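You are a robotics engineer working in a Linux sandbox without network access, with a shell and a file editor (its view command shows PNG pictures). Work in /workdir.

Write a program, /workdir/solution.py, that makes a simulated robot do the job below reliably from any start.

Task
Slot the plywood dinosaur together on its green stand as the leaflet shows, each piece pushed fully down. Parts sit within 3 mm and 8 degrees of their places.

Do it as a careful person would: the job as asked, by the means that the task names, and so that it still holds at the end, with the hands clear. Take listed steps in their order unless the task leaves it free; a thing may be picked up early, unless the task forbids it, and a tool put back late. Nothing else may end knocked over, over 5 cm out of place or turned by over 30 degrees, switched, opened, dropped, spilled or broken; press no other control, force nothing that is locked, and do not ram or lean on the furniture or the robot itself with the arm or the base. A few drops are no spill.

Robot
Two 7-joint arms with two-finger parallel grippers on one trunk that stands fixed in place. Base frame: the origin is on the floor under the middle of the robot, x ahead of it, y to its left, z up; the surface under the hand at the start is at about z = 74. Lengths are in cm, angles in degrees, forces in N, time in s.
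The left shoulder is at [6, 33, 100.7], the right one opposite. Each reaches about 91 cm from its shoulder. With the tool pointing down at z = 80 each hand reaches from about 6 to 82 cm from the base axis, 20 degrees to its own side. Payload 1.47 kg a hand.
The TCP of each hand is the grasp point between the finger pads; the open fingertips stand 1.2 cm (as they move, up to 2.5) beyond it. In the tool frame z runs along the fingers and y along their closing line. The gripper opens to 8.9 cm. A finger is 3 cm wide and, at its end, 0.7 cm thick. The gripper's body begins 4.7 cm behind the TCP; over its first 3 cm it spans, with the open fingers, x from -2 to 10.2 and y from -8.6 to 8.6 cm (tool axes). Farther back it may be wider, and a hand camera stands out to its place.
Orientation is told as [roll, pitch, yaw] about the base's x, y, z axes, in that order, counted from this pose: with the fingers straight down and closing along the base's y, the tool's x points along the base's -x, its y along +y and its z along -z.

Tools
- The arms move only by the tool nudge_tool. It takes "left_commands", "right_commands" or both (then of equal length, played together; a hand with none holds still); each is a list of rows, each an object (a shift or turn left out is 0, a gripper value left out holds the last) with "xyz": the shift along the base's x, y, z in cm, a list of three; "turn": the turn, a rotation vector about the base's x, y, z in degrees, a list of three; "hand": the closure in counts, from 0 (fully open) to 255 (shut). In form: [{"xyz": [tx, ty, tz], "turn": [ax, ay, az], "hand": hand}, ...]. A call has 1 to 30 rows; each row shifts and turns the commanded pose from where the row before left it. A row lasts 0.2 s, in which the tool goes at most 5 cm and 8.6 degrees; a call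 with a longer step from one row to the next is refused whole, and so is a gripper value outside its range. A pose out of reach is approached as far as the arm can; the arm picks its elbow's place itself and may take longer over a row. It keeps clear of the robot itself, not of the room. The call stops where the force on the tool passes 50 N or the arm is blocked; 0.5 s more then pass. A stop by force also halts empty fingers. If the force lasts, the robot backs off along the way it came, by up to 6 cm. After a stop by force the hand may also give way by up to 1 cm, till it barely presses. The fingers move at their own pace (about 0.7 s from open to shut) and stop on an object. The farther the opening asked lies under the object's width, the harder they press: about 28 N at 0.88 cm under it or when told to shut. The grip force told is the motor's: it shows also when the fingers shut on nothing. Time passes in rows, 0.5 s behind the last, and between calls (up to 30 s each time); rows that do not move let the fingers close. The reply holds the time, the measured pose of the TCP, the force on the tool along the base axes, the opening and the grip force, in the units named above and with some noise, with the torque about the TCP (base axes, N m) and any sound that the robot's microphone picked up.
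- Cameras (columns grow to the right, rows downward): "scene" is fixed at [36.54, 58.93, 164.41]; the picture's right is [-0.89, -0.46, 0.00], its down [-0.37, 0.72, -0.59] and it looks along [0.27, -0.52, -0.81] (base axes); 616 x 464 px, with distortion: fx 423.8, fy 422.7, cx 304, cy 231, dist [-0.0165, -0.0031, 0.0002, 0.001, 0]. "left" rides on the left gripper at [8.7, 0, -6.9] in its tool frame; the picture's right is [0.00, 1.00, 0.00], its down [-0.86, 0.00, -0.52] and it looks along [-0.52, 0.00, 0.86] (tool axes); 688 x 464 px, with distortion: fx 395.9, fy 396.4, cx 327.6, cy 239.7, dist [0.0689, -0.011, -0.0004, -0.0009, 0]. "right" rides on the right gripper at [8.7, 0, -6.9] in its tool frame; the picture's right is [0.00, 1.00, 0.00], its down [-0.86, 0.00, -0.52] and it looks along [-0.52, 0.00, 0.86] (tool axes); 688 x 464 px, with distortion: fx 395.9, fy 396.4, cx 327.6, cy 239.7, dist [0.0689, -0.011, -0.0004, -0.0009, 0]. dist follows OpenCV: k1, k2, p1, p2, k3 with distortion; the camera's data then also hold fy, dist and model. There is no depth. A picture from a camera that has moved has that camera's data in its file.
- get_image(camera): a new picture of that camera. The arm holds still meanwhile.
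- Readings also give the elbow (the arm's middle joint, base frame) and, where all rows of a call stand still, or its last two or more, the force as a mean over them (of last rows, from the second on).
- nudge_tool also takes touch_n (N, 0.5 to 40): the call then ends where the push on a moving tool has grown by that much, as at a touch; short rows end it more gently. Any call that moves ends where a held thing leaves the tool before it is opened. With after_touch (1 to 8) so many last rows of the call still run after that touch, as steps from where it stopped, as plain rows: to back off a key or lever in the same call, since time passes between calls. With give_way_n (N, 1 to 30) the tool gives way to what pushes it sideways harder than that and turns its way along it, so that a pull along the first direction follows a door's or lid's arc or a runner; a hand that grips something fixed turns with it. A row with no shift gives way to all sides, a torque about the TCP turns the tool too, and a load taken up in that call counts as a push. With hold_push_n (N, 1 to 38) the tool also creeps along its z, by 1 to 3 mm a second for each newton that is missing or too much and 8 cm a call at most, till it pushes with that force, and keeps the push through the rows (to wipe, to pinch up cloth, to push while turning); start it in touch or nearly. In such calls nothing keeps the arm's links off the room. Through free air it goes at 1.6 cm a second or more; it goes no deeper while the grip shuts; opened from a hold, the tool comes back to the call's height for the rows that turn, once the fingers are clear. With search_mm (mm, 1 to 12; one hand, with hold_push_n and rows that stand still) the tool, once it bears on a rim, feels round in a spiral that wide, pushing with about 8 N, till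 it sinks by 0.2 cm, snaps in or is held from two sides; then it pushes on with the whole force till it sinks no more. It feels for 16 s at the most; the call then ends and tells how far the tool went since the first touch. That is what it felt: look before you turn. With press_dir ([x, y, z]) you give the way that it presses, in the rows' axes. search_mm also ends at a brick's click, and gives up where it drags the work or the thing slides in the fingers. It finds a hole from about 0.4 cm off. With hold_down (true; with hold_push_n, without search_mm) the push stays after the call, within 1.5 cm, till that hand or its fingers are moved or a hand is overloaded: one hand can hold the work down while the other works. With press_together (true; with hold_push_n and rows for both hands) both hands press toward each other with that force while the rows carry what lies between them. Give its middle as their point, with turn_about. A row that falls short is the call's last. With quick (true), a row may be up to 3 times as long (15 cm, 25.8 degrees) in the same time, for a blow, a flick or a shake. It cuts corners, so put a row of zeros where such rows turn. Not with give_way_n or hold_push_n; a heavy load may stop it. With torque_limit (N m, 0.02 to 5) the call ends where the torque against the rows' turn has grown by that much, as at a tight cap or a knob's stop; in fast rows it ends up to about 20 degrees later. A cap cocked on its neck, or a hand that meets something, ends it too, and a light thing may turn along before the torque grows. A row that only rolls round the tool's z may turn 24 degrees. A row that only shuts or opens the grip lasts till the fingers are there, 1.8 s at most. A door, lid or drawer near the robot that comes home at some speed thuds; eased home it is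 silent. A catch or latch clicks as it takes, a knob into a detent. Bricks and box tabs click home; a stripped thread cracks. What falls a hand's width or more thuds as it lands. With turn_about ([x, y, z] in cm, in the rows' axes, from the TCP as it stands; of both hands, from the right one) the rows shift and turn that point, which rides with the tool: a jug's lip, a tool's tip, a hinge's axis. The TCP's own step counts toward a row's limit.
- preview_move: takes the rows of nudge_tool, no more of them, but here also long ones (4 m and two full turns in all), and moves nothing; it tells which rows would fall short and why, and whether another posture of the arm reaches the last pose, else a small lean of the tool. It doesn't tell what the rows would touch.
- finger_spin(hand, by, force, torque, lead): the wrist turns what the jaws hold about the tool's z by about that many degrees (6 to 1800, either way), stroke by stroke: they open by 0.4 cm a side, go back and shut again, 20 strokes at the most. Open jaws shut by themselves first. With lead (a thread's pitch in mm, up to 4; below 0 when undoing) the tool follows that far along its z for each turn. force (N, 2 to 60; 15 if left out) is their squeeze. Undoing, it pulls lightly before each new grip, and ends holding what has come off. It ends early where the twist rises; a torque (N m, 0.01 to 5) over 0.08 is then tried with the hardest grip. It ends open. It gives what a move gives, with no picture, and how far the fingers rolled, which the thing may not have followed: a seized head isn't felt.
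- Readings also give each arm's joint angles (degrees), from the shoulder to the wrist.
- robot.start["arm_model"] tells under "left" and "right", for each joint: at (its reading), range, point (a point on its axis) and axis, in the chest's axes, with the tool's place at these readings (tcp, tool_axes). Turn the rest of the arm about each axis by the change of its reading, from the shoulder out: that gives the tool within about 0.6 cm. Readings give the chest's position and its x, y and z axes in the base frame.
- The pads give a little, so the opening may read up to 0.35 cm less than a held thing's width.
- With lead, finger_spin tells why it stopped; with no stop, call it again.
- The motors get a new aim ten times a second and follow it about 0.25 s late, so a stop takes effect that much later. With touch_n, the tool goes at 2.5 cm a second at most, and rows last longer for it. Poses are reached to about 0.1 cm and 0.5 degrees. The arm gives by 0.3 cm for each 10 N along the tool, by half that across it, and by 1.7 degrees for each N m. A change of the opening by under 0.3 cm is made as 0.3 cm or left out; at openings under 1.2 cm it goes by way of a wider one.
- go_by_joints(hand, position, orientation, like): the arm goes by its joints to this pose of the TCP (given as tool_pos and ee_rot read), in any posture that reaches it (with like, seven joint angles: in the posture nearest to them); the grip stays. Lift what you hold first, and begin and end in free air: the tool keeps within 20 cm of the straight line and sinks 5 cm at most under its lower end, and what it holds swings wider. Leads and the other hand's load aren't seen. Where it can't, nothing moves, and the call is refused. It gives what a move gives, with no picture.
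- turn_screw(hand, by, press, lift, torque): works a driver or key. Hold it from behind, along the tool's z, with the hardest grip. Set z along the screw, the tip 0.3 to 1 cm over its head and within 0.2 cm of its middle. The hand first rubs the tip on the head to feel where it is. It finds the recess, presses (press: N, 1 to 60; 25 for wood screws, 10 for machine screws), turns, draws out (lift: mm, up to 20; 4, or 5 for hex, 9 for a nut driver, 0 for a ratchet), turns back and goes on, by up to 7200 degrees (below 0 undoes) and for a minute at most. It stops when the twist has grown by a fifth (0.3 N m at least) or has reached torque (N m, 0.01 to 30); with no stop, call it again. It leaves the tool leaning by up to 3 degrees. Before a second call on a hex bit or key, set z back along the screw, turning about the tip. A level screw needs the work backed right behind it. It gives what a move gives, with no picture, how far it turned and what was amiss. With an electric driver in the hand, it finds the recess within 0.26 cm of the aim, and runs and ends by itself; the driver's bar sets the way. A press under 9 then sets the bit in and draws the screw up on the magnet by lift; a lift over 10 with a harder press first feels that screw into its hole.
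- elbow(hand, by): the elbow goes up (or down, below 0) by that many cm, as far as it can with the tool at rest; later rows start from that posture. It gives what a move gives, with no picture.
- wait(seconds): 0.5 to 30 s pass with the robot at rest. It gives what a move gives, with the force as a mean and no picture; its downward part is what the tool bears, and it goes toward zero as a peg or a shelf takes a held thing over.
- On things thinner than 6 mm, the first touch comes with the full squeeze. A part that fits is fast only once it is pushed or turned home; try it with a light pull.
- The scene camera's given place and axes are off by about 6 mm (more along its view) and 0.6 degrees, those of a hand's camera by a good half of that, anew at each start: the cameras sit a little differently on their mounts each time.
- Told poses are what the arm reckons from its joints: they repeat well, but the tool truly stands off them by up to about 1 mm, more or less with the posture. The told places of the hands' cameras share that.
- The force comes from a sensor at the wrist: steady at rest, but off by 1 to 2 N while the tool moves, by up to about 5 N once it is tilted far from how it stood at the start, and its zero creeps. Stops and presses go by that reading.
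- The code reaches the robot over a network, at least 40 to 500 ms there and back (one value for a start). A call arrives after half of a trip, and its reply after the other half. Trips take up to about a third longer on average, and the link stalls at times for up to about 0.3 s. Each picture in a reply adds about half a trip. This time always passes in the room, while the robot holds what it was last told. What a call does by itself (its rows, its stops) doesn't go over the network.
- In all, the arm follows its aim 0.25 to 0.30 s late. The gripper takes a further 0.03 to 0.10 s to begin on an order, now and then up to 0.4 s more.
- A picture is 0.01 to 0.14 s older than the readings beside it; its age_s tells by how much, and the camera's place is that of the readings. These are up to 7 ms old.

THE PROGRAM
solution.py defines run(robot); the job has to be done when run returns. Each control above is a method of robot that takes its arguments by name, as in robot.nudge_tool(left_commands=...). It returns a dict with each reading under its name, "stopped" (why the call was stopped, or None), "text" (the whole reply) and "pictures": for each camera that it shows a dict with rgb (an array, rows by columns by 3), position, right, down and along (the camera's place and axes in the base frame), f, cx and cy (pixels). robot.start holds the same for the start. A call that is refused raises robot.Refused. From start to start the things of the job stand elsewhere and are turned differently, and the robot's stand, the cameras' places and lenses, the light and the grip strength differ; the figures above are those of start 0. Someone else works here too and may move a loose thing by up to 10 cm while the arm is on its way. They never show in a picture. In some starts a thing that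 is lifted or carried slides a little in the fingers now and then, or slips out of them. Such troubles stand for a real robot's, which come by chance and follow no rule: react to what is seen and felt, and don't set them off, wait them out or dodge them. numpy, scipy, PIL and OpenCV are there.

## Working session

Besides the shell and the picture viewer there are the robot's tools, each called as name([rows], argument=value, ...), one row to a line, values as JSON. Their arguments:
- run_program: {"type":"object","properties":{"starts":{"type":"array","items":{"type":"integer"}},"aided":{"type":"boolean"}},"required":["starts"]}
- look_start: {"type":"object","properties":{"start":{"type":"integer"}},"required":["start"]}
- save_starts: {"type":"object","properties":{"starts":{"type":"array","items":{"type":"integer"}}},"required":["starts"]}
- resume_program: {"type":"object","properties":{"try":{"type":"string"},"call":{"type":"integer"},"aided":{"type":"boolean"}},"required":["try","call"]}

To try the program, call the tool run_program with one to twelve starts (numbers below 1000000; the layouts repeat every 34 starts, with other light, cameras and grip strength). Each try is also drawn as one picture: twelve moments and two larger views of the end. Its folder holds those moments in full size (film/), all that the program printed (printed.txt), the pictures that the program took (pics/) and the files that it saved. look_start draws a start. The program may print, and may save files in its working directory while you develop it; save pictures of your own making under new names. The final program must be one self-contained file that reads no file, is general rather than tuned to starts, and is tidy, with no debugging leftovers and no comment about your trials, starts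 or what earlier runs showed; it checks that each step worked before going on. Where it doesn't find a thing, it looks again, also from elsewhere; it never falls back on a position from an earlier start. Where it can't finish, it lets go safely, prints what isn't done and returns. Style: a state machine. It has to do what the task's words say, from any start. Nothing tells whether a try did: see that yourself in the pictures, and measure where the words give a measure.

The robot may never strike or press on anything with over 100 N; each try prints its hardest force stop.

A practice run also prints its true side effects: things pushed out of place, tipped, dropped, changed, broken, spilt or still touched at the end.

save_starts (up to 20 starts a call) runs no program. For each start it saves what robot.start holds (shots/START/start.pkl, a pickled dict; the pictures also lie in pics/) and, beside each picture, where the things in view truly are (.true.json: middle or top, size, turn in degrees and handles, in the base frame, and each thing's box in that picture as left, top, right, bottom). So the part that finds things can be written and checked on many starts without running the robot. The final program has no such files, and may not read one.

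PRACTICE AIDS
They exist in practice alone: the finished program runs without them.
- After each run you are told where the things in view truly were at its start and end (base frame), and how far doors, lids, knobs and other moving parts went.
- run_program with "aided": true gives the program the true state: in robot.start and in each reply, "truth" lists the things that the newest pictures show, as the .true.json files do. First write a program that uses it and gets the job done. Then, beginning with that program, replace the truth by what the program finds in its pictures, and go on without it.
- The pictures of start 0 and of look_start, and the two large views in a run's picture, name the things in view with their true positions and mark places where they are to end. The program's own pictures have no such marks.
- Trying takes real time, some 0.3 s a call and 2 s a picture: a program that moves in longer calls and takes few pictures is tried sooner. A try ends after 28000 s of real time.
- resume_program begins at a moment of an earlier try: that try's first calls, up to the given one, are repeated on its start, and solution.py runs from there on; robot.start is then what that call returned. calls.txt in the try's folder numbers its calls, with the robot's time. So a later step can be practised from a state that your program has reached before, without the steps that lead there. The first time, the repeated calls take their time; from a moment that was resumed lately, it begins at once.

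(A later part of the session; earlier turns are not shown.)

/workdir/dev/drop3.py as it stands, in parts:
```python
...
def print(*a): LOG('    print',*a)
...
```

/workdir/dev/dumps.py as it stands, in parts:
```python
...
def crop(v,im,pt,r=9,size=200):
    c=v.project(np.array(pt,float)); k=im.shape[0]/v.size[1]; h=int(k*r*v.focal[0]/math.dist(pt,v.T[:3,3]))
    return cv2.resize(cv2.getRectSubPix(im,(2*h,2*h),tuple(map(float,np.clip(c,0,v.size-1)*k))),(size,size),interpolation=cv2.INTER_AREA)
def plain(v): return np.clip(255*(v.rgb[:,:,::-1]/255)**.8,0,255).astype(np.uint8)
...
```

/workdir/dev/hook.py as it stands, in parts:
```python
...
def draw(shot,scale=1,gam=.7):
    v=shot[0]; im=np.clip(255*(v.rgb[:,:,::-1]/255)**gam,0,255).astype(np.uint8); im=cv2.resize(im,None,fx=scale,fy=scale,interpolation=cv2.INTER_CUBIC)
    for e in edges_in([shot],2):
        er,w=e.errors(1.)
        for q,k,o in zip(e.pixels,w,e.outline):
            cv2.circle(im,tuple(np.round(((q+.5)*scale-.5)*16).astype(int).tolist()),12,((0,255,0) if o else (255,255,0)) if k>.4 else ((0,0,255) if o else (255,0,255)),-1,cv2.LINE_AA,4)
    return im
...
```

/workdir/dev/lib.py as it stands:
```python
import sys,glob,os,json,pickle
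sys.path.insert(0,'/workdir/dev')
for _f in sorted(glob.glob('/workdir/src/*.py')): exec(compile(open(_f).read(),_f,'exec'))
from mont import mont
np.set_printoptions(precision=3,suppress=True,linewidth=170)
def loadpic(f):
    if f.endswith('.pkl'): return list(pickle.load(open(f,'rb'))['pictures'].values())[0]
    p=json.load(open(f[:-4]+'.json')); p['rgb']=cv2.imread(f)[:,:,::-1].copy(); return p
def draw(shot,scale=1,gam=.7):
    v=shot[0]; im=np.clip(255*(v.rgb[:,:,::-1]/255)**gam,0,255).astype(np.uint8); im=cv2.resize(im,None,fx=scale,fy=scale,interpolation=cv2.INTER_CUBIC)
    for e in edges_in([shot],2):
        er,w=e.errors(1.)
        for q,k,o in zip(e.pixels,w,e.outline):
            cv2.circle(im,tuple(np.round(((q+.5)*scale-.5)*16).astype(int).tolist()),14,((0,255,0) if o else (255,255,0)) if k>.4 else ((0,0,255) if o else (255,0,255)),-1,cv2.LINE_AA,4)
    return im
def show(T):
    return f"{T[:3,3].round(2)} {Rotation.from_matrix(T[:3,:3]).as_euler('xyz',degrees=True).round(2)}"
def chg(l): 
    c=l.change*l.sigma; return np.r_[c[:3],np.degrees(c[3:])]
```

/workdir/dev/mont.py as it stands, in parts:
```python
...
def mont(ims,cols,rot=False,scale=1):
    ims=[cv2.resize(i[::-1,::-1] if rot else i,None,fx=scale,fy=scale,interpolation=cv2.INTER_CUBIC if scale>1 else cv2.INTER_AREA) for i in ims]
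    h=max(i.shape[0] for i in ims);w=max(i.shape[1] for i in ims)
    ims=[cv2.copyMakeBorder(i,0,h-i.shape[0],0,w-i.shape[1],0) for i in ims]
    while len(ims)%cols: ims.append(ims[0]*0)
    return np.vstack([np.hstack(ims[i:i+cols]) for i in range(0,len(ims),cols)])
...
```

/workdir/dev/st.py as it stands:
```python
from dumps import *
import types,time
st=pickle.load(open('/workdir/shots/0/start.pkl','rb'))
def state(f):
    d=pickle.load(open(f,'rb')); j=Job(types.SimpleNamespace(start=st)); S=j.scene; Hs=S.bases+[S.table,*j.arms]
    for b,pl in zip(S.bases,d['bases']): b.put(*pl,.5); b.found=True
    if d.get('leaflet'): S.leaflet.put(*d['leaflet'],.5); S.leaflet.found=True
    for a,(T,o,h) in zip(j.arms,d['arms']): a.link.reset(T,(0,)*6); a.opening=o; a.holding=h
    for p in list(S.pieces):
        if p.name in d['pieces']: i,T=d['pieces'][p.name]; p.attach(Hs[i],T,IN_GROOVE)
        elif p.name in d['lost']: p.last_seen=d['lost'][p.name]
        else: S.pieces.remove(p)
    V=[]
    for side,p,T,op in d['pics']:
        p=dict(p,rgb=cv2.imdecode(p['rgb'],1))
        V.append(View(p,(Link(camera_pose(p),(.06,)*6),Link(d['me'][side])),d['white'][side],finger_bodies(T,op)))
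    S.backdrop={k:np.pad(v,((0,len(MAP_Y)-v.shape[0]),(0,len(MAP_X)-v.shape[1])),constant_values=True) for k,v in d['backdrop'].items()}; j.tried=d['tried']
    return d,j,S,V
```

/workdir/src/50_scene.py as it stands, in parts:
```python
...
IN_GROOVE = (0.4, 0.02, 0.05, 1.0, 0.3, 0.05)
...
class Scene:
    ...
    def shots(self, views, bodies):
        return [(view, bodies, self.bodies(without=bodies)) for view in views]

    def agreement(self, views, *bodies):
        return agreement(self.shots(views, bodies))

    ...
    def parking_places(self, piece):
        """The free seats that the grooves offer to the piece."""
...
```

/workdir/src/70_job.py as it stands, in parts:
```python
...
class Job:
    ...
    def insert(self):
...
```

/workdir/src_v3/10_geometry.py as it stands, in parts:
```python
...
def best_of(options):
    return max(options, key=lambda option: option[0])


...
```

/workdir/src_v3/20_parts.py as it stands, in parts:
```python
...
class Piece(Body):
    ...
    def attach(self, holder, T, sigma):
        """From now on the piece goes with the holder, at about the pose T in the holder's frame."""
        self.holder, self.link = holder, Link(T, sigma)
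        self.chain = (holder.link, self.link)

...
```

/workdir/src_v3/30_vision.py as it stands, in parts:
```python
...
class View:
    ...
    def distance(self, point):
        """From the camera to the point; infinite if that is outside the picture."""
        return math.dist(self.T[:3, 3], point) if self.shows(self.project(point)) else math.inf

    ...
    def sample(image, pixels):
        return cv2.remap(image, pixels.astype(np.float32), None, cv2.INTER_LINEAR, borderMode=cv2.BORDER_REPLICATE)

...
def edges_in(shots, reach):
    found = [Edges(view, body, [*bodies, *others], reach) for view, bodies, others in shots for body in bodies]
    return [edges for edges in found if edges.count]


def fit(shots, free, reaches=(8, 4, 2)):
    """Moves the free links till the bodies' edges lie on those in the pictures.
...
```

```bash
cd /workdir && cat src/70_job*
```

```text
# ---------------------------------------------------------------- the job

SURVEY_POINTS = ((60, -20), (45, -5), (42, 25), (60, 20), (80, 20), (60, 52))
MOST_SETBACKS, MOST_GRIPS = 8, 20


class Job:
    """The state machine. Each state does one step, checks it, and returns the next state."""

    def __init__(self, robot):
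        self.robot = robot
        self.arms = left, right = Arm(robot, "left"), Arm(robot, "right")
        left.other, right.other = right, left
        self.scene = Scene()
        self.plan = None
        self.views, self.tried = [], []
        self.fewest_unmounted = len(self.scene.pieces)
        self.setbacks = self.grips = self.jams = 0

    def run(self):
        state = self.get_ready
        while state:
            try:
                state = state()
            except (Trouble, self.robot.Refused) as trouble:
                state = self.recover(trouble)

    def recover(self, trouble):
        print(f"Setback: {trouble}.")
        self.setbacks += 1
        self.views = []
        for piece in self.scene.pieces:
            if piece.holder in self.arms and not piece.holder.holding:
                piece.lose()
        if self.setbacks <= MOST_SETBACKS:
            return self.withdraw
        return self.set_down if self.setbacks <= MOST_SETBACKS + 2 else self.report

    # States that find things

    def get_ready(self):
        for arm in self.arms:
            arm.rise(max(0.5, self.resting(arm)[2, 3] - arm.T[2, 3]))
            self.rest(arm)
        return self.survey

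    def withdraw(self):
        for arm in self.arms:
            if not arm.holding and gap(arm.T, self.resting(arm))[0] > 2:
                arm.set_opening(min(max(arm.opening + 0.4, RELEASE_OPENING), FULL_OPENING))
                arm.advance(-STANDOFF, step=1.5)
        return self.examine if self.load() else self.survey

    def survey(self):
        scene, self.views = self.scene, []
        for x, y in SURVEY_POINTS:
            self.views += self.look_at(np.array([x, y, TABLE_Z]), 50, [(180, 25), (None, 60)])
        for base in scene.bases:
            if not (base.found and scene.agreement(self.views, base) > 0.6 or scene.find_base(self.views, base) or base.found):
                raise Trouble(f"the {base.name} was not found")
        return self.take_stock

    def take_stock(self):
        """Looks closely at each base: for the cameras' mounts, the bases' places and the pieces on them."""
        scene = self.scene
        views = {base: self.look_around(apply(base.link.T, (0, 0, 4)))
                 for base in sorted(scene.bases, key=lambda base: -base.place[1])}
        close = sum(views.values(), [])
        shots = scene.shots(self.views, scene.bases) + [shot for base in views for shot in scene.shots(views[base], [base])]
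        self.views += close
        cameras = [arm.mount_error for arm in self.arms] + [view.chain[0] for view in self.views]
        fit(shots, cameras + [base.link for base in scene.bases], (8, 5, 3))
        for base in scene.bases:
            scene.pin_down(views[base], base)
        fit(shots, cameras + [base.link for base in scene.bases], (5, 3))
        scene.find_leaflet(self.views)
        for piece in sorted(scene.pieces, key=lambda piece: -piece.shape.radius):
            if not piece.link:
                scene.find_stored(close, piece)
        resting = scene.bodies(without=[self.load()])
        fit(scene.shots(self.views, resting), cameras + [body.link for body in resting], (3, 2))
        if not scene.backdrop:
            scene.note_backdrop(self.views)
        if not self.load():
            scene.forget_missing(self.views, scene.pieces)
        return self.choose

    def search(self):
        scene = self.scene
        piece = next(piece for piece in scene.pieces if not piece.holder)
        _, T = Search(scene, self.views, piece).on_table(piece.last_seen)
        point = apply(T, piece.shape.middle)
        views = sorted(self.views + self.look_around(point), key=lambda view: view.distance(point))
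        closer = Search(scene, views[:8], piece)
        score, T = best_of([closer.fitted(T, LOOSE), closer.on_table(point)])
        if score < FOUND:
            raise Trouble(f"the {piece.name} was not found")
        scene.note_found(piece, T)
        return self.choose

    def examine(self):
        """Lifts the held piece clear of what is below, and finds how it hangs in the fingers."""
        piece = self.load()
        arm = piece.holder
        for _ in range(3):
            planner, grip = self.planner_for(arm)
            self.follow(arm, planner.route(arm, arm.T, arm.T, grip) or [arm.T], step=2)
            views = [arm.look()]
            if arm.holds_faces() or self.scene.agreement(views, piece) < AGREES:
                self.post_watcher(arm.other, piece.middle, piece.T[:3, 2])
                views = self.look_with_both(arm)
            if self.scene.find_in_hand(views, piece) < 1.5:
                break
        return self.choose if self.views else self.survey

    # States that decide

    def choose(self):
        scene = self.scene
        if self.grips > MOST_GRIPS:
            return self.set_down
        if self.load():
            return self.choose_seat
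        if any(not piece.holder for piece in scene.pieces):
            return self.search
        if scene.group(scene.table)[1:]:
            return self.gather
        if not scene.unmounted():
            return self.inspect
        piece, *later = scene.unmounted()
        for other in later * (piece is scene.backbone):
            planner = Planner(scene, self.arms, other)
            self.plan = planner.is_under_backbone(other.T, margin=0.8) and planner.relay(planner.top_holds(), other.T)
            if self.plan:
                return self.pick
        planner = Planner(scene, self.arms, piece)
        self.plan = planner.easiest(planner.top_holds(), piece.T)
        if not self.plan:
            raise Trouble(f"no hand can fetch the {piece.name}")
        return self.pick

    def choose_seat(self):
        """A held piece goes onto the dinosaur, or else into a groove or the other hand for a new grip."""
        piece = self.load()
        planner, grip = self.planner_for(piece.holder)
        holds = [(piece.holder, grip)]
        is_due = piece is self.scene.unmounted()[0] and self.jams < 3
        self.plan = planner.easiest(holds) if is_due else planner.relay(holds)
        return self.carry if self.plan else self.hand_over

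    # States that take hold of a piece

    def pick(self):
        _, piece, arm, grip, _, _ = self.plan
        self.rest(arm.other)
        self.travel(arm, piece.T @ grip.T)
        arm.set_opening(grip.opening)
        if self.scene.refit([arm.look()], piece.holder) < AGREES:
            raise Trouble(f"the {piece.name} is no longer where it was")
        target = upright(piece.T) @ grip.T
        self.come_down(arm, target)
        arm.settle(target, (0, 0, 0))
        self.take(arm, piece, upright(piece.T), grip)
        if not arm.rise(2, touch_n=10):
            raise Trouble(f"the {piece.name} sticks in its groove")
        return self.carry

    def gather(self):
        scene = self.scene
        piece = scene.group(scene.table)[1]
        for arm in self.arms:
            self.rest(arm)
        rescues = itertools.islice(Planner(scene, self.arms, piece).rescues(self.tried), 30)
        for arm, grip, way_out in rescues:
            if arm.has_posture_for(piece.T @ grip.T):
                break
        else:
            raise Trouble(f"no hand can get at the {piece.name}")
        self.tried.append(piece.T @ grip.T)
        self.travel(arm, piece.T @ grip.T @ shift(z=-STANDOFF))
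        arm.set_opening(grip.opening)
        self.come_down(arm, piece.T @ grip.T @ shift(z=-STANDOFF))
        scene.refit_piece([arm.look()], piece)
        lengthening = tip_length(grip.width) - tip_length(grip.opening)
        target = piece.T @ grip.T @ shift(z=lengthening)
        arm.settle(target @ shift(z=-STANDOFF), (0, 0, STANDOFF))
        arm.move(target @ shift(z=0.6 * (grip.width > PLY)), step=0.25, touch_n=3)
        if (inverse(arm.T) @ target)[2, 3] > 0.4:
            raise Trouble(f"the fingers met something beside the {piece.name}")
        if lengthening > 0.3:
            arm.advance(0.15 - lengthening)
        self.take(arm, piece, piece.T, grip)
        if not arm.move(pose(way_out) @ arm.T, touch_n=8):
            arm.move(target, touch_n=3)
            arm.let_go(grip.opening)
            raise Trouble(f"the {piece.name} is caught")
        return self.examine

    def hand_over(self):
        scene, piece = self.scene, self.load()
        giver, taker = piece.holder, piece.holder.other
        planner, held = self.planner_for(giver)
        grip = planner.second_grip(giver, taker)
        if not grip:
            raise Trouble(f"the {piece.name} offers no grip to the other hand")
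        taker.set_opening(FULL_OPENING)
        for T in planner.meetings(giver, taker, grip)[:24:3]:
            self.rest(taker)
            if self.swing(giver, T @ held.T) and self.swing(taker, T @ grip.T @ shift(z=-12)):
                if taker.can_follow([T @ grip.T]):
                    break
        else:
            raise Trouble("the hands cannot meet")
        for standoff in (STANDOFF, 0):
            piece.attach(giver, piece.link.T, LOOSE)
            if scene.refit_piece(self.look_with_both(taker), piece) < AGREES:
                raise Trouble(f"the {piece.name} is not seen in the hand")
            taker.set_opening(grip.opening + 0.6)
            target = piece.T @ grip.T @ shift(z=-standoff)
            if not taker.move(target @ shift(z=1 - STANDOFF), target, touch_n=5):
                raise Trouble(f"the {taker.side} hand ran into the {piece.name}")
            taker.settle(target, (0, 0, 0))
        self.take(taker, piece, piece.T, grip)
        giver.let_go(min(giver.opening + 1, FULL_OPENING))
        giver.advance(-2 * STANDOFF, step=1.5)
        self.rest(giver)
        return self.choose

    # States that put a piece in its seat

    def carry(self):
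        _, _, arm, _, holder, _ = self.plan
        self.rest(arm.other)
        self.travel(arm, shift(z=self.stroke() + HOVER) @ self.aim())
        if self.scene.refit([arm.look()], holder) < AGREES:
            raise Trouble(f"the {holder.name} is no longer where it was")
        return self.align

    def align(self):
        _, piece, arm, _, holder, _ = self.plan
        self.come_down(arm, shift(z=self.stroke() + HOVER) @ self.aim())
        self.post_watcher(arm.other, apply(piece.T, (0, 1, 0)), piece.T[:3, 2])
        views = self.look_with_both(arm)
        self.scene.refit(views, holder)
        self.scene.find_in_hand(views, piece)
        if self.scene.refit(views, holder, held=piece) < AGREES:
            raise Trouble(f"the {holder.name} is no longer where it was")
        if self.scene.agreement(views, piece) < AGREES:
            raise Trouble(f"the {piece.name} is not seen in the hand")
        return self.insert

    def insert(self):
        _, piece, arm, _, holder, seat = self.plan
        target = self.aim()
        entry = shift(z=self.stroke() + 0.5) @ target
        arm.move(entry, step=1)
        arm.settle(entry, apply(piece.link.T, (0, 1, 0)))
        lined_up = arm.T

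        def short():
            return arm.T[2, 3] - target[2, 3]

        arm.rise(-short() - 1, step=0.3, touch_n=5)
        for x, z in ((0, 0), (1, 0), (-1, 0), (0, 1), (0, -1), (2, 0), (-2, 0)):
            if short() > 0.25:
                aside = pose((holder.link.T @ seat)[:3, :3] @ (x, 0, z) * 0.13)
                arm.move(shift(z=arm.T[2, 3] - lined_up[2, 3] + 0.3) @ aside @ lined_up)
                arm.rise(-short() - 1, step=0.3, touch_n=11 if short() < self.stroke() - 0.5 else 5)
        if -0.6 < short() < 0.25:
            return self.release
        self.jams += 1
        arm.rise(self.stroke() + HOVER - short(), step=1)
        if self.jams % 3 == 0:
            raise Trouble(f"the {piece.name} does not go in")
        return self.align

    def release(self):
        _, piece, arm, _, holder, seat = self.plan
        scene = self.scene
        arm.let_go(RELEASE_OPENING)
        piece.attach(holder, seat, IN_PLACE if holder is scene.stand else IN_GROOVE)
        arm.rise(piece.bite + 3, step=1)
        views = self.look_with_both(arm)
        scene.refit(views, holder)
        if scene.forget_missing(views, [piece]):
            raise Trouble(f"the {piece.name} is not seen in its seat")
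        if len(scene.unmounted()) < self.fewest_unmounted:
            self.fewest_unmounted -= 1
            self.setbacks, self.grips, self.tried = 0, 0, []
        return self.choose

    # States that end the job

    def inspect(self):
        scene = self.scene
        views = self.look_around(apply(scene.stand.T, (0, 0, 10)))
        if scene.refit(views, scene.stand) < AGREES:
            raise Trouble("the stand is no longer where it was")
        if scene.forget_missing(views, scene.pieces):
            raise Trouble("not every piece is seen in its place")
        return self.set_down

    def set_down(self):
        """Lays what a hand still holds on the clearest spot between the bases, and takes both hands away."""
        piece = self.load()
        if piece:
            arm = piece.holder
            planner, grip = self.planner_for(arm)
            self.rest(arm.other)
            targets = (pose(spot, self.resting(arm)[:3, :3]) for spot in planner.clear_spots())
            if self.setbacks <= MOST_SETBACKS + 1:
                self.travel(arm, next((T for T in targets if arm.reaches(T) and planner.route(arm, T, T, grip)), arm.T))
            arm.rise(TABLE_Z - arm.T[2, 3], touch_n=3)
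            arm.let_go(min(arm.opening + 1.5, FULL_OPENING))
            piece.lose()
        for arm in self.arms:
            self.rest(arm)
        return self.report

    def report(self):
        undone = ", ".join(piece.name for piece in self.scene.unmounted())
        print(f"Not mounted: {undone}." if undone else "All pieces are mounted.")

    # Helpers

    def load(self):
        return next((piece for piece in self.scene.pieces if piece.holder in self.arms), None)

    def planner_for(self, arm):
        """A planner for the arm's ways, and the grip that it has on its load, if any."""
        load = self.load() if arm.holding else None
        return Planner(self.scene, self.arms, load), load and Grip(0, inverse(load.link.T))

    def aim(self):
        """The tool's pose at which the held piece is in its seat."""
        _, piece, _, _, holder, seat = self.plan
        return holder.link.T @ seat @ inverse(piece.link.T)

    def stroke(self):
        return self.scene.stroke(self.plan.piece, self.plan.holder)

    def take(self, arm, piece, T, grip):
        """Shuts the fingers on the piece, which is at the pose T."""
        self.grips += 1
        held = inverse(arm.T) @ T
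        if not arm.grasp(grip.width):
            arm.set_opening(grip.opening)
            raise Trouble(f"the fingers missed the {piece.name}")
        piece.attach(arm, clamped(held) if grip.width == PLY else held, IN_HAND)
        self.jams = 0

    # Moving about

    @staticmethod
    def resting(arm):
        return shift(arm.shoulder[0] + 48, arm.shoulder[1] + 22 * arm.sign, TABLE_Z + 36) @ turn("z", 180) @ DOWN

    @staticmethod
    def follow(arm, poses, **options):
        if max(gap(arm.T, poses[-1])) > 0.6 and not arm.move(*poses, **options):
            raise Trouble(f"the {arm.side} hand was stopped on its way")

    @staticmethod
    def come_down(arm, target):
        arm.move(shift(z=arm.T[2, 3] - target[2, 3]) @ target)
        if not arm.move(target, touch_n=6):
            raise Trouble(f"the {arm.side} hand met something on its way down")

    def travel(self, arm, target):
        """Goes over everything to a pose straight above the target: by a straight way where the joints allow it."""
        planner, grip = self.planner_for(arm)
        route = planner.route(arm, arm.T, target, grip)
        above = route or planner.route(arm, target, target, grip)
        if not above:
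            raise Trouble(f"the {arm.side} hand does not reach its aim")
        if route and arm.joints[5] > 25:
            self.follow(arm, route[:1], step=2)
            if arm.can_follow(route):
                self.follow(arm, route)
        if (max(gap(arm.T, above[-1])) > 1.5 or arm.is_wound_up()) and not self.swing(arm, above[-1]):
            self.follow(arm, planner.route(arm, arm.T, target, grip) or [arm.T])
            if math.dist(arm.T[:2, 3], target[:2, 3]) > 1.5 or gap(arm.T, target)[1] > 3:
                raise Trouble(f"the {arm.side} hand did not get to its aim")

    def swing(self, arm, target):
        """Goes to a target in free air by the joints, high over everything; False where it can't."""
        planner, grip = self.planner_for(arm)
        start, end = planner.aloft(arm, arm.T, grip), planner.aloft(arm, target, grip)
        self.follow(arm, planner.route(arm, arm.T, start, grip) or [start])
        straight = planner.aloft(arm, pointing_down(start), grip)
        if not (arm.move_by_joints(end) or gap(start, straight)[1] > 30 and arm.move_by_joints(straight)
                and arm.move_by_joints(end)):
            return False
        self.follow(arm, planner.route(arm, end, target, grip) or [target])
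        return True

    def rest(self, arm):
        if math.dist(arm.T[:2, 3], self.resting(arm)[:2, 3]) > 2 and not self.swing(arm, self.resting(arm)):
            self.travel(arm, self.resting(arm))

    # Looking

    def look_at(self, point, distance, sights):
        """A free hand's view of the point from the first sight that it reaches, in a list that is else empty.
        A sight is a heading (None: from the shoulder) and a tilt; each setback brings other headings."""
        arm = min(self.arms, key=lambda arm: (arm.holding, math.dist(arm.shoulder, point)))
        self.rest(arm.other)
        for heading, tilt in sights:
            heading = bearing(point - arm.shoulder) + 180 if heading is None else heading
            target = arm.sighting(point, distance, heading + (0, 15, -15)[self.setbacks % 3], tilt)
            if arm.reaches(target, spare=1) and self.swing(arm, target):
                arm.set_opening(FULL_OPENING)
                return [arm.look()]
        return []

    def look_around(self, point):
        arm = min(self.arms, key=lambda arm: (arm.holding, math.dist(arm.shoulder, point)))
        ahead = bearing(point - arm.shoulder) + 180
        sides = ([(90, 0), (ahead + 45, 60)], [(ahead, 30)], [(ahead, 0), (ahead, 60)], [(270, 0), (ahead - 45, 60)])
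        return [view for sights in sides for view in self.look_at(point, 36, sights)]

    def post_watcher(self, watcher, point, normal):
        """Brings the free hand's camera to where it sees the face of the held piece."""
        ahead = bearing(point - watcher.shoulder)
        options = []
        for swing, tilt, distance in itertools.product(range(-40, 41, 10), (65, 75), (30, 36, 42, 50, 60)):
            target = watcher.sighting(point, distance, ahead + swing + 180, tilt)
            askew = abs(wrap(2 * (ahead + swing - bearing(normal)))) / 2
            if watcher.reaches(target, spare=5) and watcher.room(target) > 18:
                options.append(((askew / 30) ** 2 + (swing / 40) ** 2 + distance / 10 - tilt / 20, target))
        watcher.set_opening(FULL_OPENING)
        for _, target in by_cost(options)[self.setbacks % 3 + self.jams % 3:16:2]:
            if gap(watcher.T, target)[0] < 3 or self.swing(watcher, target):
                break

    @staticmethod
    def look_with_both(arm):
        views = [arm.look(), arm.other.look()]
        views[0].blinds = views[1].blinds = views[0].blinds + views[1].blinds
        return views


def run(robot):
    Job(robot).run()
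```

```bash
cd /workdir && cat dev/t_base.py dev/dumps.py dev/hook.py; ls runs | tail -12; ls runs/025_start342 | head -30; head -30 runs/025_start342/log.txt; ls shots
```

```text
from st import *
def survey_views(dirn,n=6):
    fs=sorted(glob.glob(dirn+'/pics/*.png')); W={s:colour_cast(loadpic(f'{dirn}/pics/000_{s}.png')['rgb']) for s in('left','right')}
    V=[]; j=Job(types.SimpleNamespace(start=st))
    for f in [f for f in fs if '/000_' not in f and len(os.path.basename(f).split('_')[0])==3][:n]:
        p=loadpic(f); C=camera_pose(p)
        V.append(View(p,(Link(C,(.06,)*6),Link(np.eye(4))),W[f.split('_')[-1][:-4]],finger_bodies(C@inverse(j.arms[0].mount),8.9)))
    return j,V,W
if __name__=='__main__':
    j,V,W=survey_views('runs/'+sys.argv[1]); print(W); S=j.scene
    for b in S.bases: print(b.name,S.find_base(V,b),np.array(b.place))
    has,lacks=TableMap(V,TABLE_Z+2.2).share(set(COLOURS) - {"white", "stand", "green"})
    m=cv2.resize(np.uint8(np.repeat(has.T[::-1,::-1,None],3,2)*255),tuple(V[0].size))
    cv2.imwrite('view/a.png',mont([plain(V[5]),plain(V[0]),m,cv2.imread('runs/'+sys.argv[1]+'/pics/000_left.png')],2,0,.8))
from lib import *
def load(f):
    d=pickle.load(open(f,'rb')); S=Scene()
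    for b,(x,y,yaw) in zip(S.bases,d['bases']): b.put(x,y,yaw,.5); b.found=True
    for p in S.pieces:
        if p.name in d['pieces']: i,T=d['pieces'][p.name]; p.attach(S.bases[i],T,IN_GROOVE)
    V=[]
    for side,p,T,op in d['pics']:
        p=dict(p)
        if p['rgb'].ndim<3: p['rgb']=cv2.imdecode(p['rgb'],1)
        V.append(View(p,(Link(camera_pose(p),(.06,)*6),Link(d['me'][side])),d['white'][side],finger_bodies(T,op)))
    return d,S,V,next((p for p in S.pieces if p.name==d['piece']),None)
def crop(v,im,pt,r=9,size=200):
    c=v.project(np.array(pt,float)); k=im.shape[0]/v.size[1]; h=int(k*r*v.focal[0]/math.dist(pt,v.T[:3,3]))
    return cv2.resize(cv2.getRectSubPix(im,(2*h,2*h),tuple(map(float,np.clip(c,0,v.size-1)*k))),(size,size),interpolation=cv2.INTER_AREA)
def plain(v): return np.clip(255*(v.rgb[:,:,::-1]/255)**.8,0,255).astype(np.uint8)
if __name__=='__main__':
    ims=[]
    for f in sorted(glob.glob('runs/017*/drop_*.pkl')):
        if f.endswith('00.pkl'): continue
        d=pickle.load(open(f,'rb')); t=d['true']
        if t['centre'][2]<70 or (t['tilt']<3 and abs(t['foot_top_z'][0]-74.8)<.3): continue
        d,S,V,p=load(f); v=V[-2]; im=crop(v,plain(v),t['centre'],max(9,p.shape.radius),190); cv2.putText(im,f[14:-4].replace('/drop',''),(2,12),0,.45,(255,255,255)); ims.append(im)
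    cv2.imwrite('view/a.png',mont(ims,8))

# ======== dev hook
import pickle, time, traceback
np.set_printoptions(precision=2,suppress=True,linewidth=200)
_log=open('log.txt','w')
import re
def LOG(*a): _log.write(re.sub(r'np.float64|array','',' '.join(map(str,a)))+chr(10)); _log.flush()
def chg(l):
    c=l.change*l.sigma; return np.r_[c[:3],np.degrees(c[3:])]
def six(T): return np.r_[T[:3,3],np.degrees(rot_vector(T[:3,:3]))]
class Spy:
    def __init__(s,r): s.r=r; s.start=r.start; s.Refused=r.Refused; s.n=0; s.t=0; s.truth={}; s.last=None
    def __getattr__(s,name):
        def f(**k):
            try: rep=getattr(s.r,name)(**k)
            except s.Refused as e: LOG('      # refused',name,str(e)[:200],np.round(k.get('position',0))); raise
            s.n+=1; s.t=rep.get('time_s',s.t); s.last=rep
            extra=[l for l in rep['text'].split('\n') if l and not l.startswith(('left_','right_','time_s','chest','every row','hardest press')) and 'joints allow' not in l and 'changed by as much' not in l]
            if extra and name!='get_image': LOG('      #',s.n,name,' | '.join(extra)[:400])
            for t in rep.get('truth') or []:
                key=(t['name'],tuple(t['size']),t['centre'][1]>20 if 'block' in t['name'] else 0); o=s.truth.get(key)
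                if o and any(w in t['name'] for w in('stand','block','batten')) and (math.dist(o['centre'],t['centre'])>.25 or abs(o['yaw']-t['yaw'])>1.5): LOG('   !!! MOVED',s.n,t['name'],o['centre'],o['yaw'],'->',t['centre'],t['yaw'])
                elif o and t.get('tilt',0)>8 and math.dist(o['centre'],t['centre'])>.25: LOG('   !!! TILTED',s.n,t)
                s.truth[key]=t
            return rep
        return f
def draw(shot,scale=1,gam=.7):
    v=shot[0]; im=np.clip(255*(v.rgb[:,:,::-1]/255)**gam,0,255).astype(np.uint8); im=cv2.resize(im,None,fx=scale,fy=scale,interpolation=cv2.INTER_CUBIC)
    for e in edges_in([shot],2):
        er,w=e.errors(1.)
        for q,k,o in zip(e.pixels,w,e.outline):
            cv2.circle(im,tuple(np.round(((q+.5)*scale-.5)*16).astype(int).tolist()),12,((0,255,0) if o else (255,255,0)) if k>.4 else ((0,0,255) if o else (255,0,255)),-1,cv2.LINE_AA,4)
    return im
def after(cls,name):
    def deco(g):
        old=getattr(cls,name)
        def new(*a,**k):
            r=old(*a,**k); g(r,*a,**k); return r
        new.__name__=name; setattr(cls,name,new)
    return deco
@after(Arm,'look')
def _(v,arm): v.name=f'{SPY.n:03d}_{arm.side}'
@after(Scene,'refit')
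def _(r,sc,views,base,held=None,**k):
    LOG('    refit',[v.name for v in views],base.name,round(r,2),chg(base.link),*[('cam',chg(v.chain[0])) for v in views[1:]])
    if held: LOG('      held',[round(sc.agreement([v],held),2) for v in views],chg(held.link))
    for v in views: cv2.imwrite(f'ov_{v.name}.jpg',draw(sc.shots([v],sc.group(base)+[held]*bool(held))[0],1.25),[cv2.IMWRITE_JPEG_QUALITY,80])
@after(Scene,'refit_piece')
def _(r,sc,views,p):
    LOG('    refit_piece',[v.name for v in views],[round(sc.agreement([v],p),2) for v in views],chg(p.link))
    for v in views: cv2.imwrite(f'ov_{v.name}.jpg',draw(sc.shots([v],[p])[0],1.25),[cv2.IMWRITE_JPEG_QUALITY,80])
@after(Scene,'find_base')
def _(r,sc,views,base): LOG('    find_base',base.name,r,np.array(base.place))
@after(Scene,'find_leaflet')
def _(r,sc,views):
    LOG('    find_leaflet',sc.leaflet.found or 'NOTE no leaflet',np.array(sc.leaflet.place),round(sc.agreement(views,sc.leaflet),2))
    cv2.imwrite(f'ov_leaflet.jpg',draw(sc.shots([views[4]],[sc.leaflet])[0],1.25))
@after(Scene,'find_stored')
def _(r,sc,views,p): LOG('    find_stored',p.name,p.holder and (p.holder.name,p.T[:3,3],round(sc.agreement(views,p),2)))
@after(Scene,'forget_missing')
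def _(r,sc,views,ps): LOG('    seen',np.array([sc.agreement(views,p) for p in ps if p.holder or p in r]),*(['NOTE missing']+[p.name for p in r] if r else []))
def truth_of(p):
    w,h=(p.shape.high-p.shape.low)[:2]
    return min((t for t in SPY.truth.values() if min(t['size'])<1),key=lambda t:abs(max(t['size'][:2])-w)+abs(t['size'][2]-h),default=dict(centre=[0,0,0],tilt=0))
@after(Scene,'note_found')
def _(r,sc,p,T): t=truth_of(p); LOG('    NOTE found',p.name,p.holder.name,p.middle.round(0),'tilt',t['tilt'],'err',round(math.dist(p.middle,t['centre']),1))
@after(Search,'on_table')
def _(r,se,near): LOG('    search',round(r[0],2),apply(r[1],se.piece.shape.middle),truth_of(se.piece)['centre'])
@after(Search,'in_hand')
def _(r,se,sg): LOG('    NOTE in_hand search',round(r[0],2),'vs',[round(se.scene.agreement([t.view],se.piece),2) for t in se.traces]); save(JOB,f'{SPY.n:04d}_inhand',[t.view.raw for t in se.traces])
@after(Scene,'find_in_hand')
def _(r,sc,views,p):
    e=math.dist(p.middle,truth_of(p)['centre']) if SPY.truth else 0
    if r>.6 or e>.4: LOG('    NOTE slid',p.name,round(r,1),'err',round(e,1))
@after(Job,'take_stock')
def _(r,j): LOG('    mounts',[chg(a.mount_error) for a in j.arms],[np.array(b.place) for b in j.scene.bases])
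def gtxt(g): return f'w{g.width:.1f} at {apply(g.T,(0,0,2))[:2].round(1)} dir {g.T[:3,2].round(1)}'
def showplan(r,j):
    p=j.plan
    if r in(j.pick,j.carry): LOG('  PLAN',p.piece.name,p.arm.side,p.holder.name,'cost',round(p.cost,1),gtxt(p.grip))
after(Job,'choose')(showplan); after(Job,'choose_seat')(showplan)
@after(Arm,'grasp')
def _(r,a,w): LOG('    grasp',a.side,round(w,2),a.opening,SPY.last[a.side+'_wrist_force'],'lean',round(math.degrees(math.acos(min(1,-a.T[2,2])))))
@after(Job,'take')
def _(r,j,a,p,T,g):
    if STATE!='pick': LOG('    NOTE took',a.side[0],gtxt(g),'lean',round(math.degrees(math.acos(min(1,-a.T[2,2])))))
PICS=[]
@after(Arm,'look')
def _(v,a): v.raw=(a.side,SPY.last['pictures'][a.side],a.T,a.opening); PICS.append(v.raw); del PICS[:-4]
def save(j,tag,pics=()):
    S=j.scene; Hs=S.bases+[S.table,*j.arms]
    pics=[(s,dict(p,rgb=cv2.imencode('.png',np.asarray(p['rgb']))[1]),T,o) for s,p,T,o in pics]
    pickle.dump(dict(pics=pics,white={a.side:a.white for a in j.arms},me={a.side:a.mount_error.T for a in j.arms},bases=[b.place for b in S.bases],backdrop=S.backdrop if pics else {},
        leaflet=S.leaflet.found and S.leaflet.place,pieces={p.name:(Hs.index(p.holder),p.link.T) for p in S.pieces if p.holder},lost={p.name:p.last_seen for p in S.pieces if not p.holder},truth=list(SPY.truth.values()),piece=None,
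        arms=[(a.T,a.opening,a.holding) for a in j.arms],tried=j.tried),open(f'state_{tag}.pkl','wb'))
STATE=''
def _run(self):
    global STATE
    state=self.get_ready
    while state:
        t0=time.process_time(); STATE=state.__name__; LOG(f'[{SPY.n} {SPY.t:.0f}s]',STATE)
        if STATE in('gather','hand_over'): save(self,f'{SPY.n:04d}_{STATE}')
        try: state=state()
        except (Trouble,SPY.Refused) as e:
            LOG('  TROUBLE',e); LOG('      arms',[(six(a.T),a.joints,a.opening) for a in self.arms])
            if STATE=='search': save(self,f'{SPY.n:04d}_lost',[v.raw for v in self.views]+PICS)
            state=self.recover(e)
        if time.process_time()-t0>15: LOG('    cpu',round(time.process_time()-t0,1))
Job.run=_run
def run(robot):
    global SPY,JOB
    SPY=Spy(robot); JOB=Job(SPY)
    try: JOB.run()
    except Exception: LOG(traceback.format_exc()[-1500:]); print('CRASH')
_ins=Job.insert
def insert(j):
    global SHORT
    SHORT=[]; p=j.plan
    try: return _ins(j)
    finally: LOG('    INSERT',p.piece.name,six(inverse(p.holder.link.T@p.seat)@p.piece.T),'shorts',np.array(SHORT),'NOTE'*(len(SHORT)>2))
Job.insert=insert
@after(Arm,'rise')
def _(r,a,by,**k):
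    if STATE=='insert' and by<0: SHORT.append(a.T[2,3]-JOB.aim()[2,3])
024_start349
024_start350
024_start354
024_start355
024_start362
024_start372
025_start342
025_start343
025_start351
025_start356
025_start359
025_start360
calls.txt
film
film.png
log.txt
ov_268_left.jpg
ov_276_left.jpg
ov_281_left.jpg
ov_282_right.jpg
ov_287_left.jpg
ov_288_right.jpg
ov_294_right.jpg
ov_leaflet.jpg
pics
printed.txt
solution.py
state_0057_lost.pkl
state_0108_lost.pkl
state_0161_lost.pkl
state_0212_lost.pkl
state_0263_lost.pkl
state_0360_lost.pkl
state_0413_lost.pkl
state_0464_lost.pkl
state_0517_lost.pkl
[0 0s] get_ready
[4 9s] survey
    find_base stand True [ 57.22  14.3  -75.51]
    find_base batten True [ 35.31  11.39 -89.96]
    find_base block True [ 58.56  48.97 -67.09]
    find_base block True [ 60.71 -17.7   91.24]
[17 28s] take_stock
    find_leaflet True [86.3   5.89 93.17] 0.83
    find_stored backbone ('batten', ([35.11, 11.18, 74.87]), (0.91))
    find_stored hind legs ('block', ([ 60.78, -15.97,  74.85]), (0.87))
    find_stored front legs ('block', ([59.05, 47.55, 74.83]), (0.73))
    find_stored yellow rib ('block', ([ 60.92, -22.95,  74.85]), (0.94))
    find_stored green rib ('block', ([60.6 , -9.  , 74.82]), (0.83))
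    find_stored orange rib ('block', ([57.71, 50.69, 74.79]), (0.88))
    find_stored teal rib None
    find_stored frill ('block', ([ 60.84, -19.47,  74.8 ]), (0.83))
    find_stored red rib ('block', ([61.74, 41.1 , 74.8 ]), (0.83))
    find_stored blue rib ('block', ([ 60.99, -26.45,  74.8 ]), (0.73))
    find_stored purple rib None
    find_stored horns ('block', ([56.23, 53.95, 74.76]), (0.81))
    find_stored pink rib ('block', ([ 60.69, -12.46,  74.78]), (0.65))
    seen [0.83 0.94 0.89 0.9  0.8  0.81 0.92 0.65 0.72 0.76 0.87]
    mounts [([-0.1 ,  0.37, -0.01,  0.2 , -0.05,  0.02]), ([ 0.18,  0.07,  0.26,  0.18, -0.19, -0.06])] [([ 57.01,  14.46, -75.45]), ([ 35.08,  11.61, -89.96]), ([ 58.39,  49.17, -67.12]), ([ 60.79, -17.69,  91.3 ])]
    cpu 24.8
[42 79s] choose
[42 79s] search
    search 0.5 [60.41 44.33 79.94] [60.5, 44.3, 80.0]
    search 0.56 [60.41 44.32 79.93] [60.5, 44.3, 80.0]
    NOTE found teal rib block [60. 44. 80.] tilt 0 err 0.1
    cpu 86.5
0
1
10
11
12
13
14
15
16
17
18
19
2
20
21
22
23
24
25
26
27
28
29
3
30
31
32
33
4
5
6
7
8
9
```

```bash
cd /workdir && ls runs/025_start342/pics | head -50 | tr '\n' ' '; grep -n "colour_cast" -A12 src/40_arm.py | head -60; cat dev/lib.py
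cat > /tmp/a.py <<'E'
import sys; sys.path.insert(0,'/workdir/dev')
from st import *
d,j,S,V=state('/workdir/runs/025_start342/state_0057_lost.pkl')
print(d['white'],len(V))
pt=[61,41,79]
vs=sorted(V,key=lambda v:v.distance(np.array(pt)))[:6]
cv2.imwrite('/workdir/view/a.png',mont([crop(v,plain(v),pt,14,380) for v in vs]+[cv2.resize(cv2.imread('/workdir/runs/025_start342/pics/000_%s.png'%s),(380,380)) for s in('left','right','scene')],3))
E
python3 /tmp/a.py
```

```text
000_left.json 000_left.png 000_right.json 000_right.png 000_scene.json 000_scene.png 008_right.json 008_right.png 010_right.json 010_right.png 014_left.json 014_left.png 017_left.json 017_left.png 019_left.json 019_left.png 022_left.json 022_left.png 025_left.json 025_left.png 027_left.json 027_left.png 030_left.json 030_left.png 032_left.json 032_left.png 035_left.json 035_left.png 037_left.json 037_left.png 040_left.json 040_left.png 042_left.json 042_left.png 045_left.json 045_left.png 049_right.json 049_right.png 051_right.json 051_right.png 054_right.json 054_right.png 058_left.json 058_left.png 060_left.json 060_left.png 063_left.json 063_left.png 066_left.json 066_left.png 55:def colour_cast(rgb):
56-    """The colour that the camera gives to grey, from the table and the other pale things."""
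57-    pixels = np.asarray(rgb, float)[::4, ::4].reshape(-1, 3) + 1
58-    cast = np.ones(3)
59-    for most in (0.3, 0.15):
60-        even = pixels / cast
61-        pale = pixels[(even.min(1) > (1 - most) * even.max(1)) & (even.max(1) > np.percentile(even.max(1), 25))]
62-        if len(pale) > 200:
63-            cast = np.median(pale / pale.mean(1, keepdims=True), 0)
64-    return cast
65-
66-
67-class Trouble(Exception):
--
84:        self.white = colour_cast(picture["rgb"])
85-        self.mounts = [inverse(self.T) @ camera_pose(picture)]
86-        self.mount = self.mounts[0]
87-        self.mount_error = Link(np.eye(4), (0.25,) * 6)
88-
89-    @property
90-    def T(self):
91-        return self.link.T
92-
93-    def _read(self, reply):
94-        def value(name):
95-            return reply[f"{self.side}_{name}"]
96-        attitude = Rotation.from_euler("xyz", value("ee_rot"), degrees=True).as_matrix()
import sys,glob,os,json,pickle
sys.path.insert(0,'/workdir/dev')
for _f in sorted(glob.glob('/workdir/src/*.py')): exec(compile(open(_f).read(),_f,'exec'))
from mont import mont
np.set_printoptions(precision=3,suppress=True,linewidth=170)
def loadpic(f):
    if f.endswith('.pkl'): return list(pickle.load(open(f,'rb'))['pictures'].values())[0]
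    p=json.load(open(f[:-4]+'.json')); p['rgb']=cv2.imread(f)[:,:,::-1].copy(); return p
def draw(shot,scale=1,gam=.7):
    v=shot[0]; im=np.clip(255*(v.rgb[:,:,::-1]/255)**gam,0,255).astype(np.uint8); im=cv2.resize(im,None,fx=scale,fy=scale,interpolation=cv2.INTER_CUBIC)
    for e in edges_in([shot],2):
        er,w=e.errors(1.)
        for q,k,o in zip(e.pixels,w,e.outline):
            cv2.circle(im,tuple(np.round(((q+.5)*scale-.5)*16).astype(int).tolist()),14,((0,255,0) if o else (255,255,0)) if k>.4 else ((0,0,255) if o else (255,0,255)),-1,cv2.LINE_AA,4)
    return im
def show(T):
    return f"{T[:3,3].round(2)} {Rotation.from_matrix(T[:3,:3]).as_euler('xyz',degrees=True).round(2)}"
def chg(l): 
    c=l.change*l.sigma; return np.r_[c[:3],np.degrees(c[3:])]
{'left': array([1.058, 1.003, 0.94 ]), 'right': array([1.046, 1.005, 0.949])} 22
```

View /workdir/view/a.png

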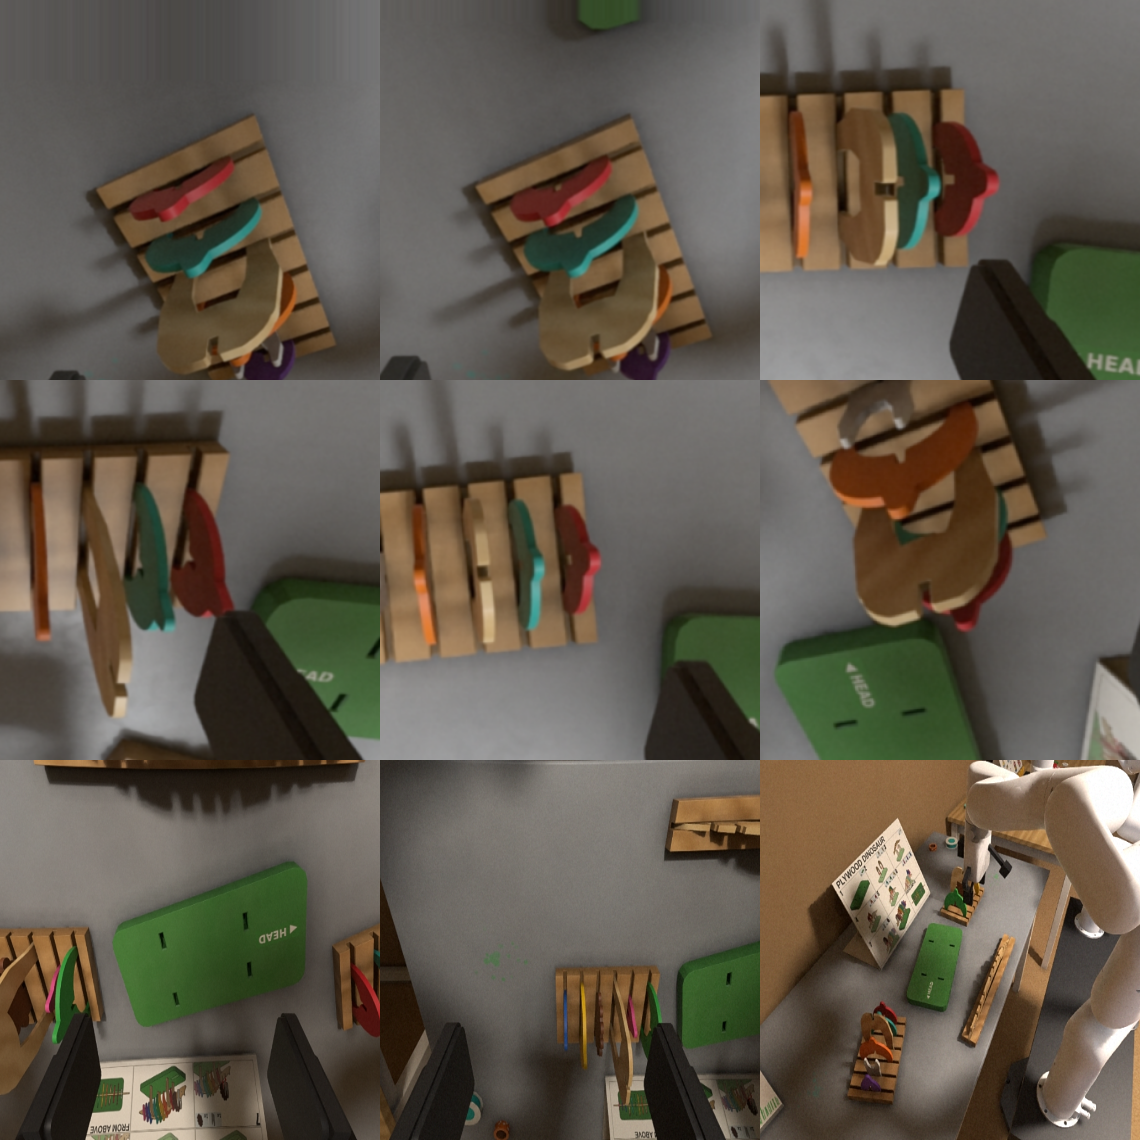

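```bash
cd /workdir && export OMP_NUM_THREADS=1 OPENBLAS_NUM_THREADS=1; cat > /tmp/a.py <<'E'
import sys; sys.path.insert(0,'/workdir/dev')
from st import *
d,j,S,V=state('/workdir/runs/025_start342/state_0057_lost.pkl')
ims=[]
for name in('purple rib','teal rib'):
    p=next(p for p in S.pieces if p.name==name)
    close=V[6:18]
    opts=[]
    for base,seat in S.parking_places(p):
        p.attach(base,seat,IN_GROOVE); fit(S.shots(close,[p]),[p.link],(5,2)); opts.append((S.agreement(close,p),base,p.link.T))
    sc,b,T=best_of(opts); p.attach(b,T,IN_GROOVE); print(name,[round(o[0],2) for o in opts],p.middle)
    vs=sorted(V,key=lambda v:v.distance(p.middle))[:4]
    for v in vs:
        ims.append(crop(v,draw(S.shots([v],[p])[0],3),p.middle,7,300))
        e=edges_in(S.shots([v],[p]),2)
        if e:
            e=e[0]; q=(e.pixels-2*e.across)[e.outline]
            rgb=v.sample(v.rgb,q[None]); hsv=cv2.cvtColor(rgb,cv2.COLOR_RGB2HSV)[0]
            print(round(S.agreement([v],p),2),np.percentile(hsv,[10,50,90],axis=0).T.round(2).tolist())
cv2.imwrite('/workdir/view/a.png',mont(ims,4))
E
python3 /tmp/a.py
```

```text
purple rib [np.float64(0.42)] [54.957 57.209 78.642]
0.43 [[285.12, 322.6, 332.55], [0.47, 0.51, 0.55], [29.26, 39.21, 74.89]]
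0.33 [[286.8, 327.85, 339.65], [0.45, 0.48, 0.54], [34.39, 37.45, 57.56]]
0.47 [[274.81, 318.44, 345.37], [0.36, 0.48, 0.53], [41.88, 57.21, 136.51]]
0.02 [[325.67, 339.89, 351.78], [0.37, 0.52, 0.57], [32.73, 39.24, 44.44]]
teal rib [np.float64(0.43)] [60.403 44.296 80.009]
0.47 [[86.5, 111.37, 172.95], [0.29, 0.38, 0.69], [25.94, 36.26, 116.51]]
0.61 [[72.31, 142.33, 173.44], [0.38, 0.5, 0.65], [35.18, 47.35, 141.31]]
0.53 [[93.45, 135.36, 172.82], [0.32, 0.37, 0.65], [28.49, 40.53, 128.76]]
0.44 [[68.26, 128.64, 156.4], [0.28, 0.46, 0.56], [34.5, 42.34, 55.49]]
```

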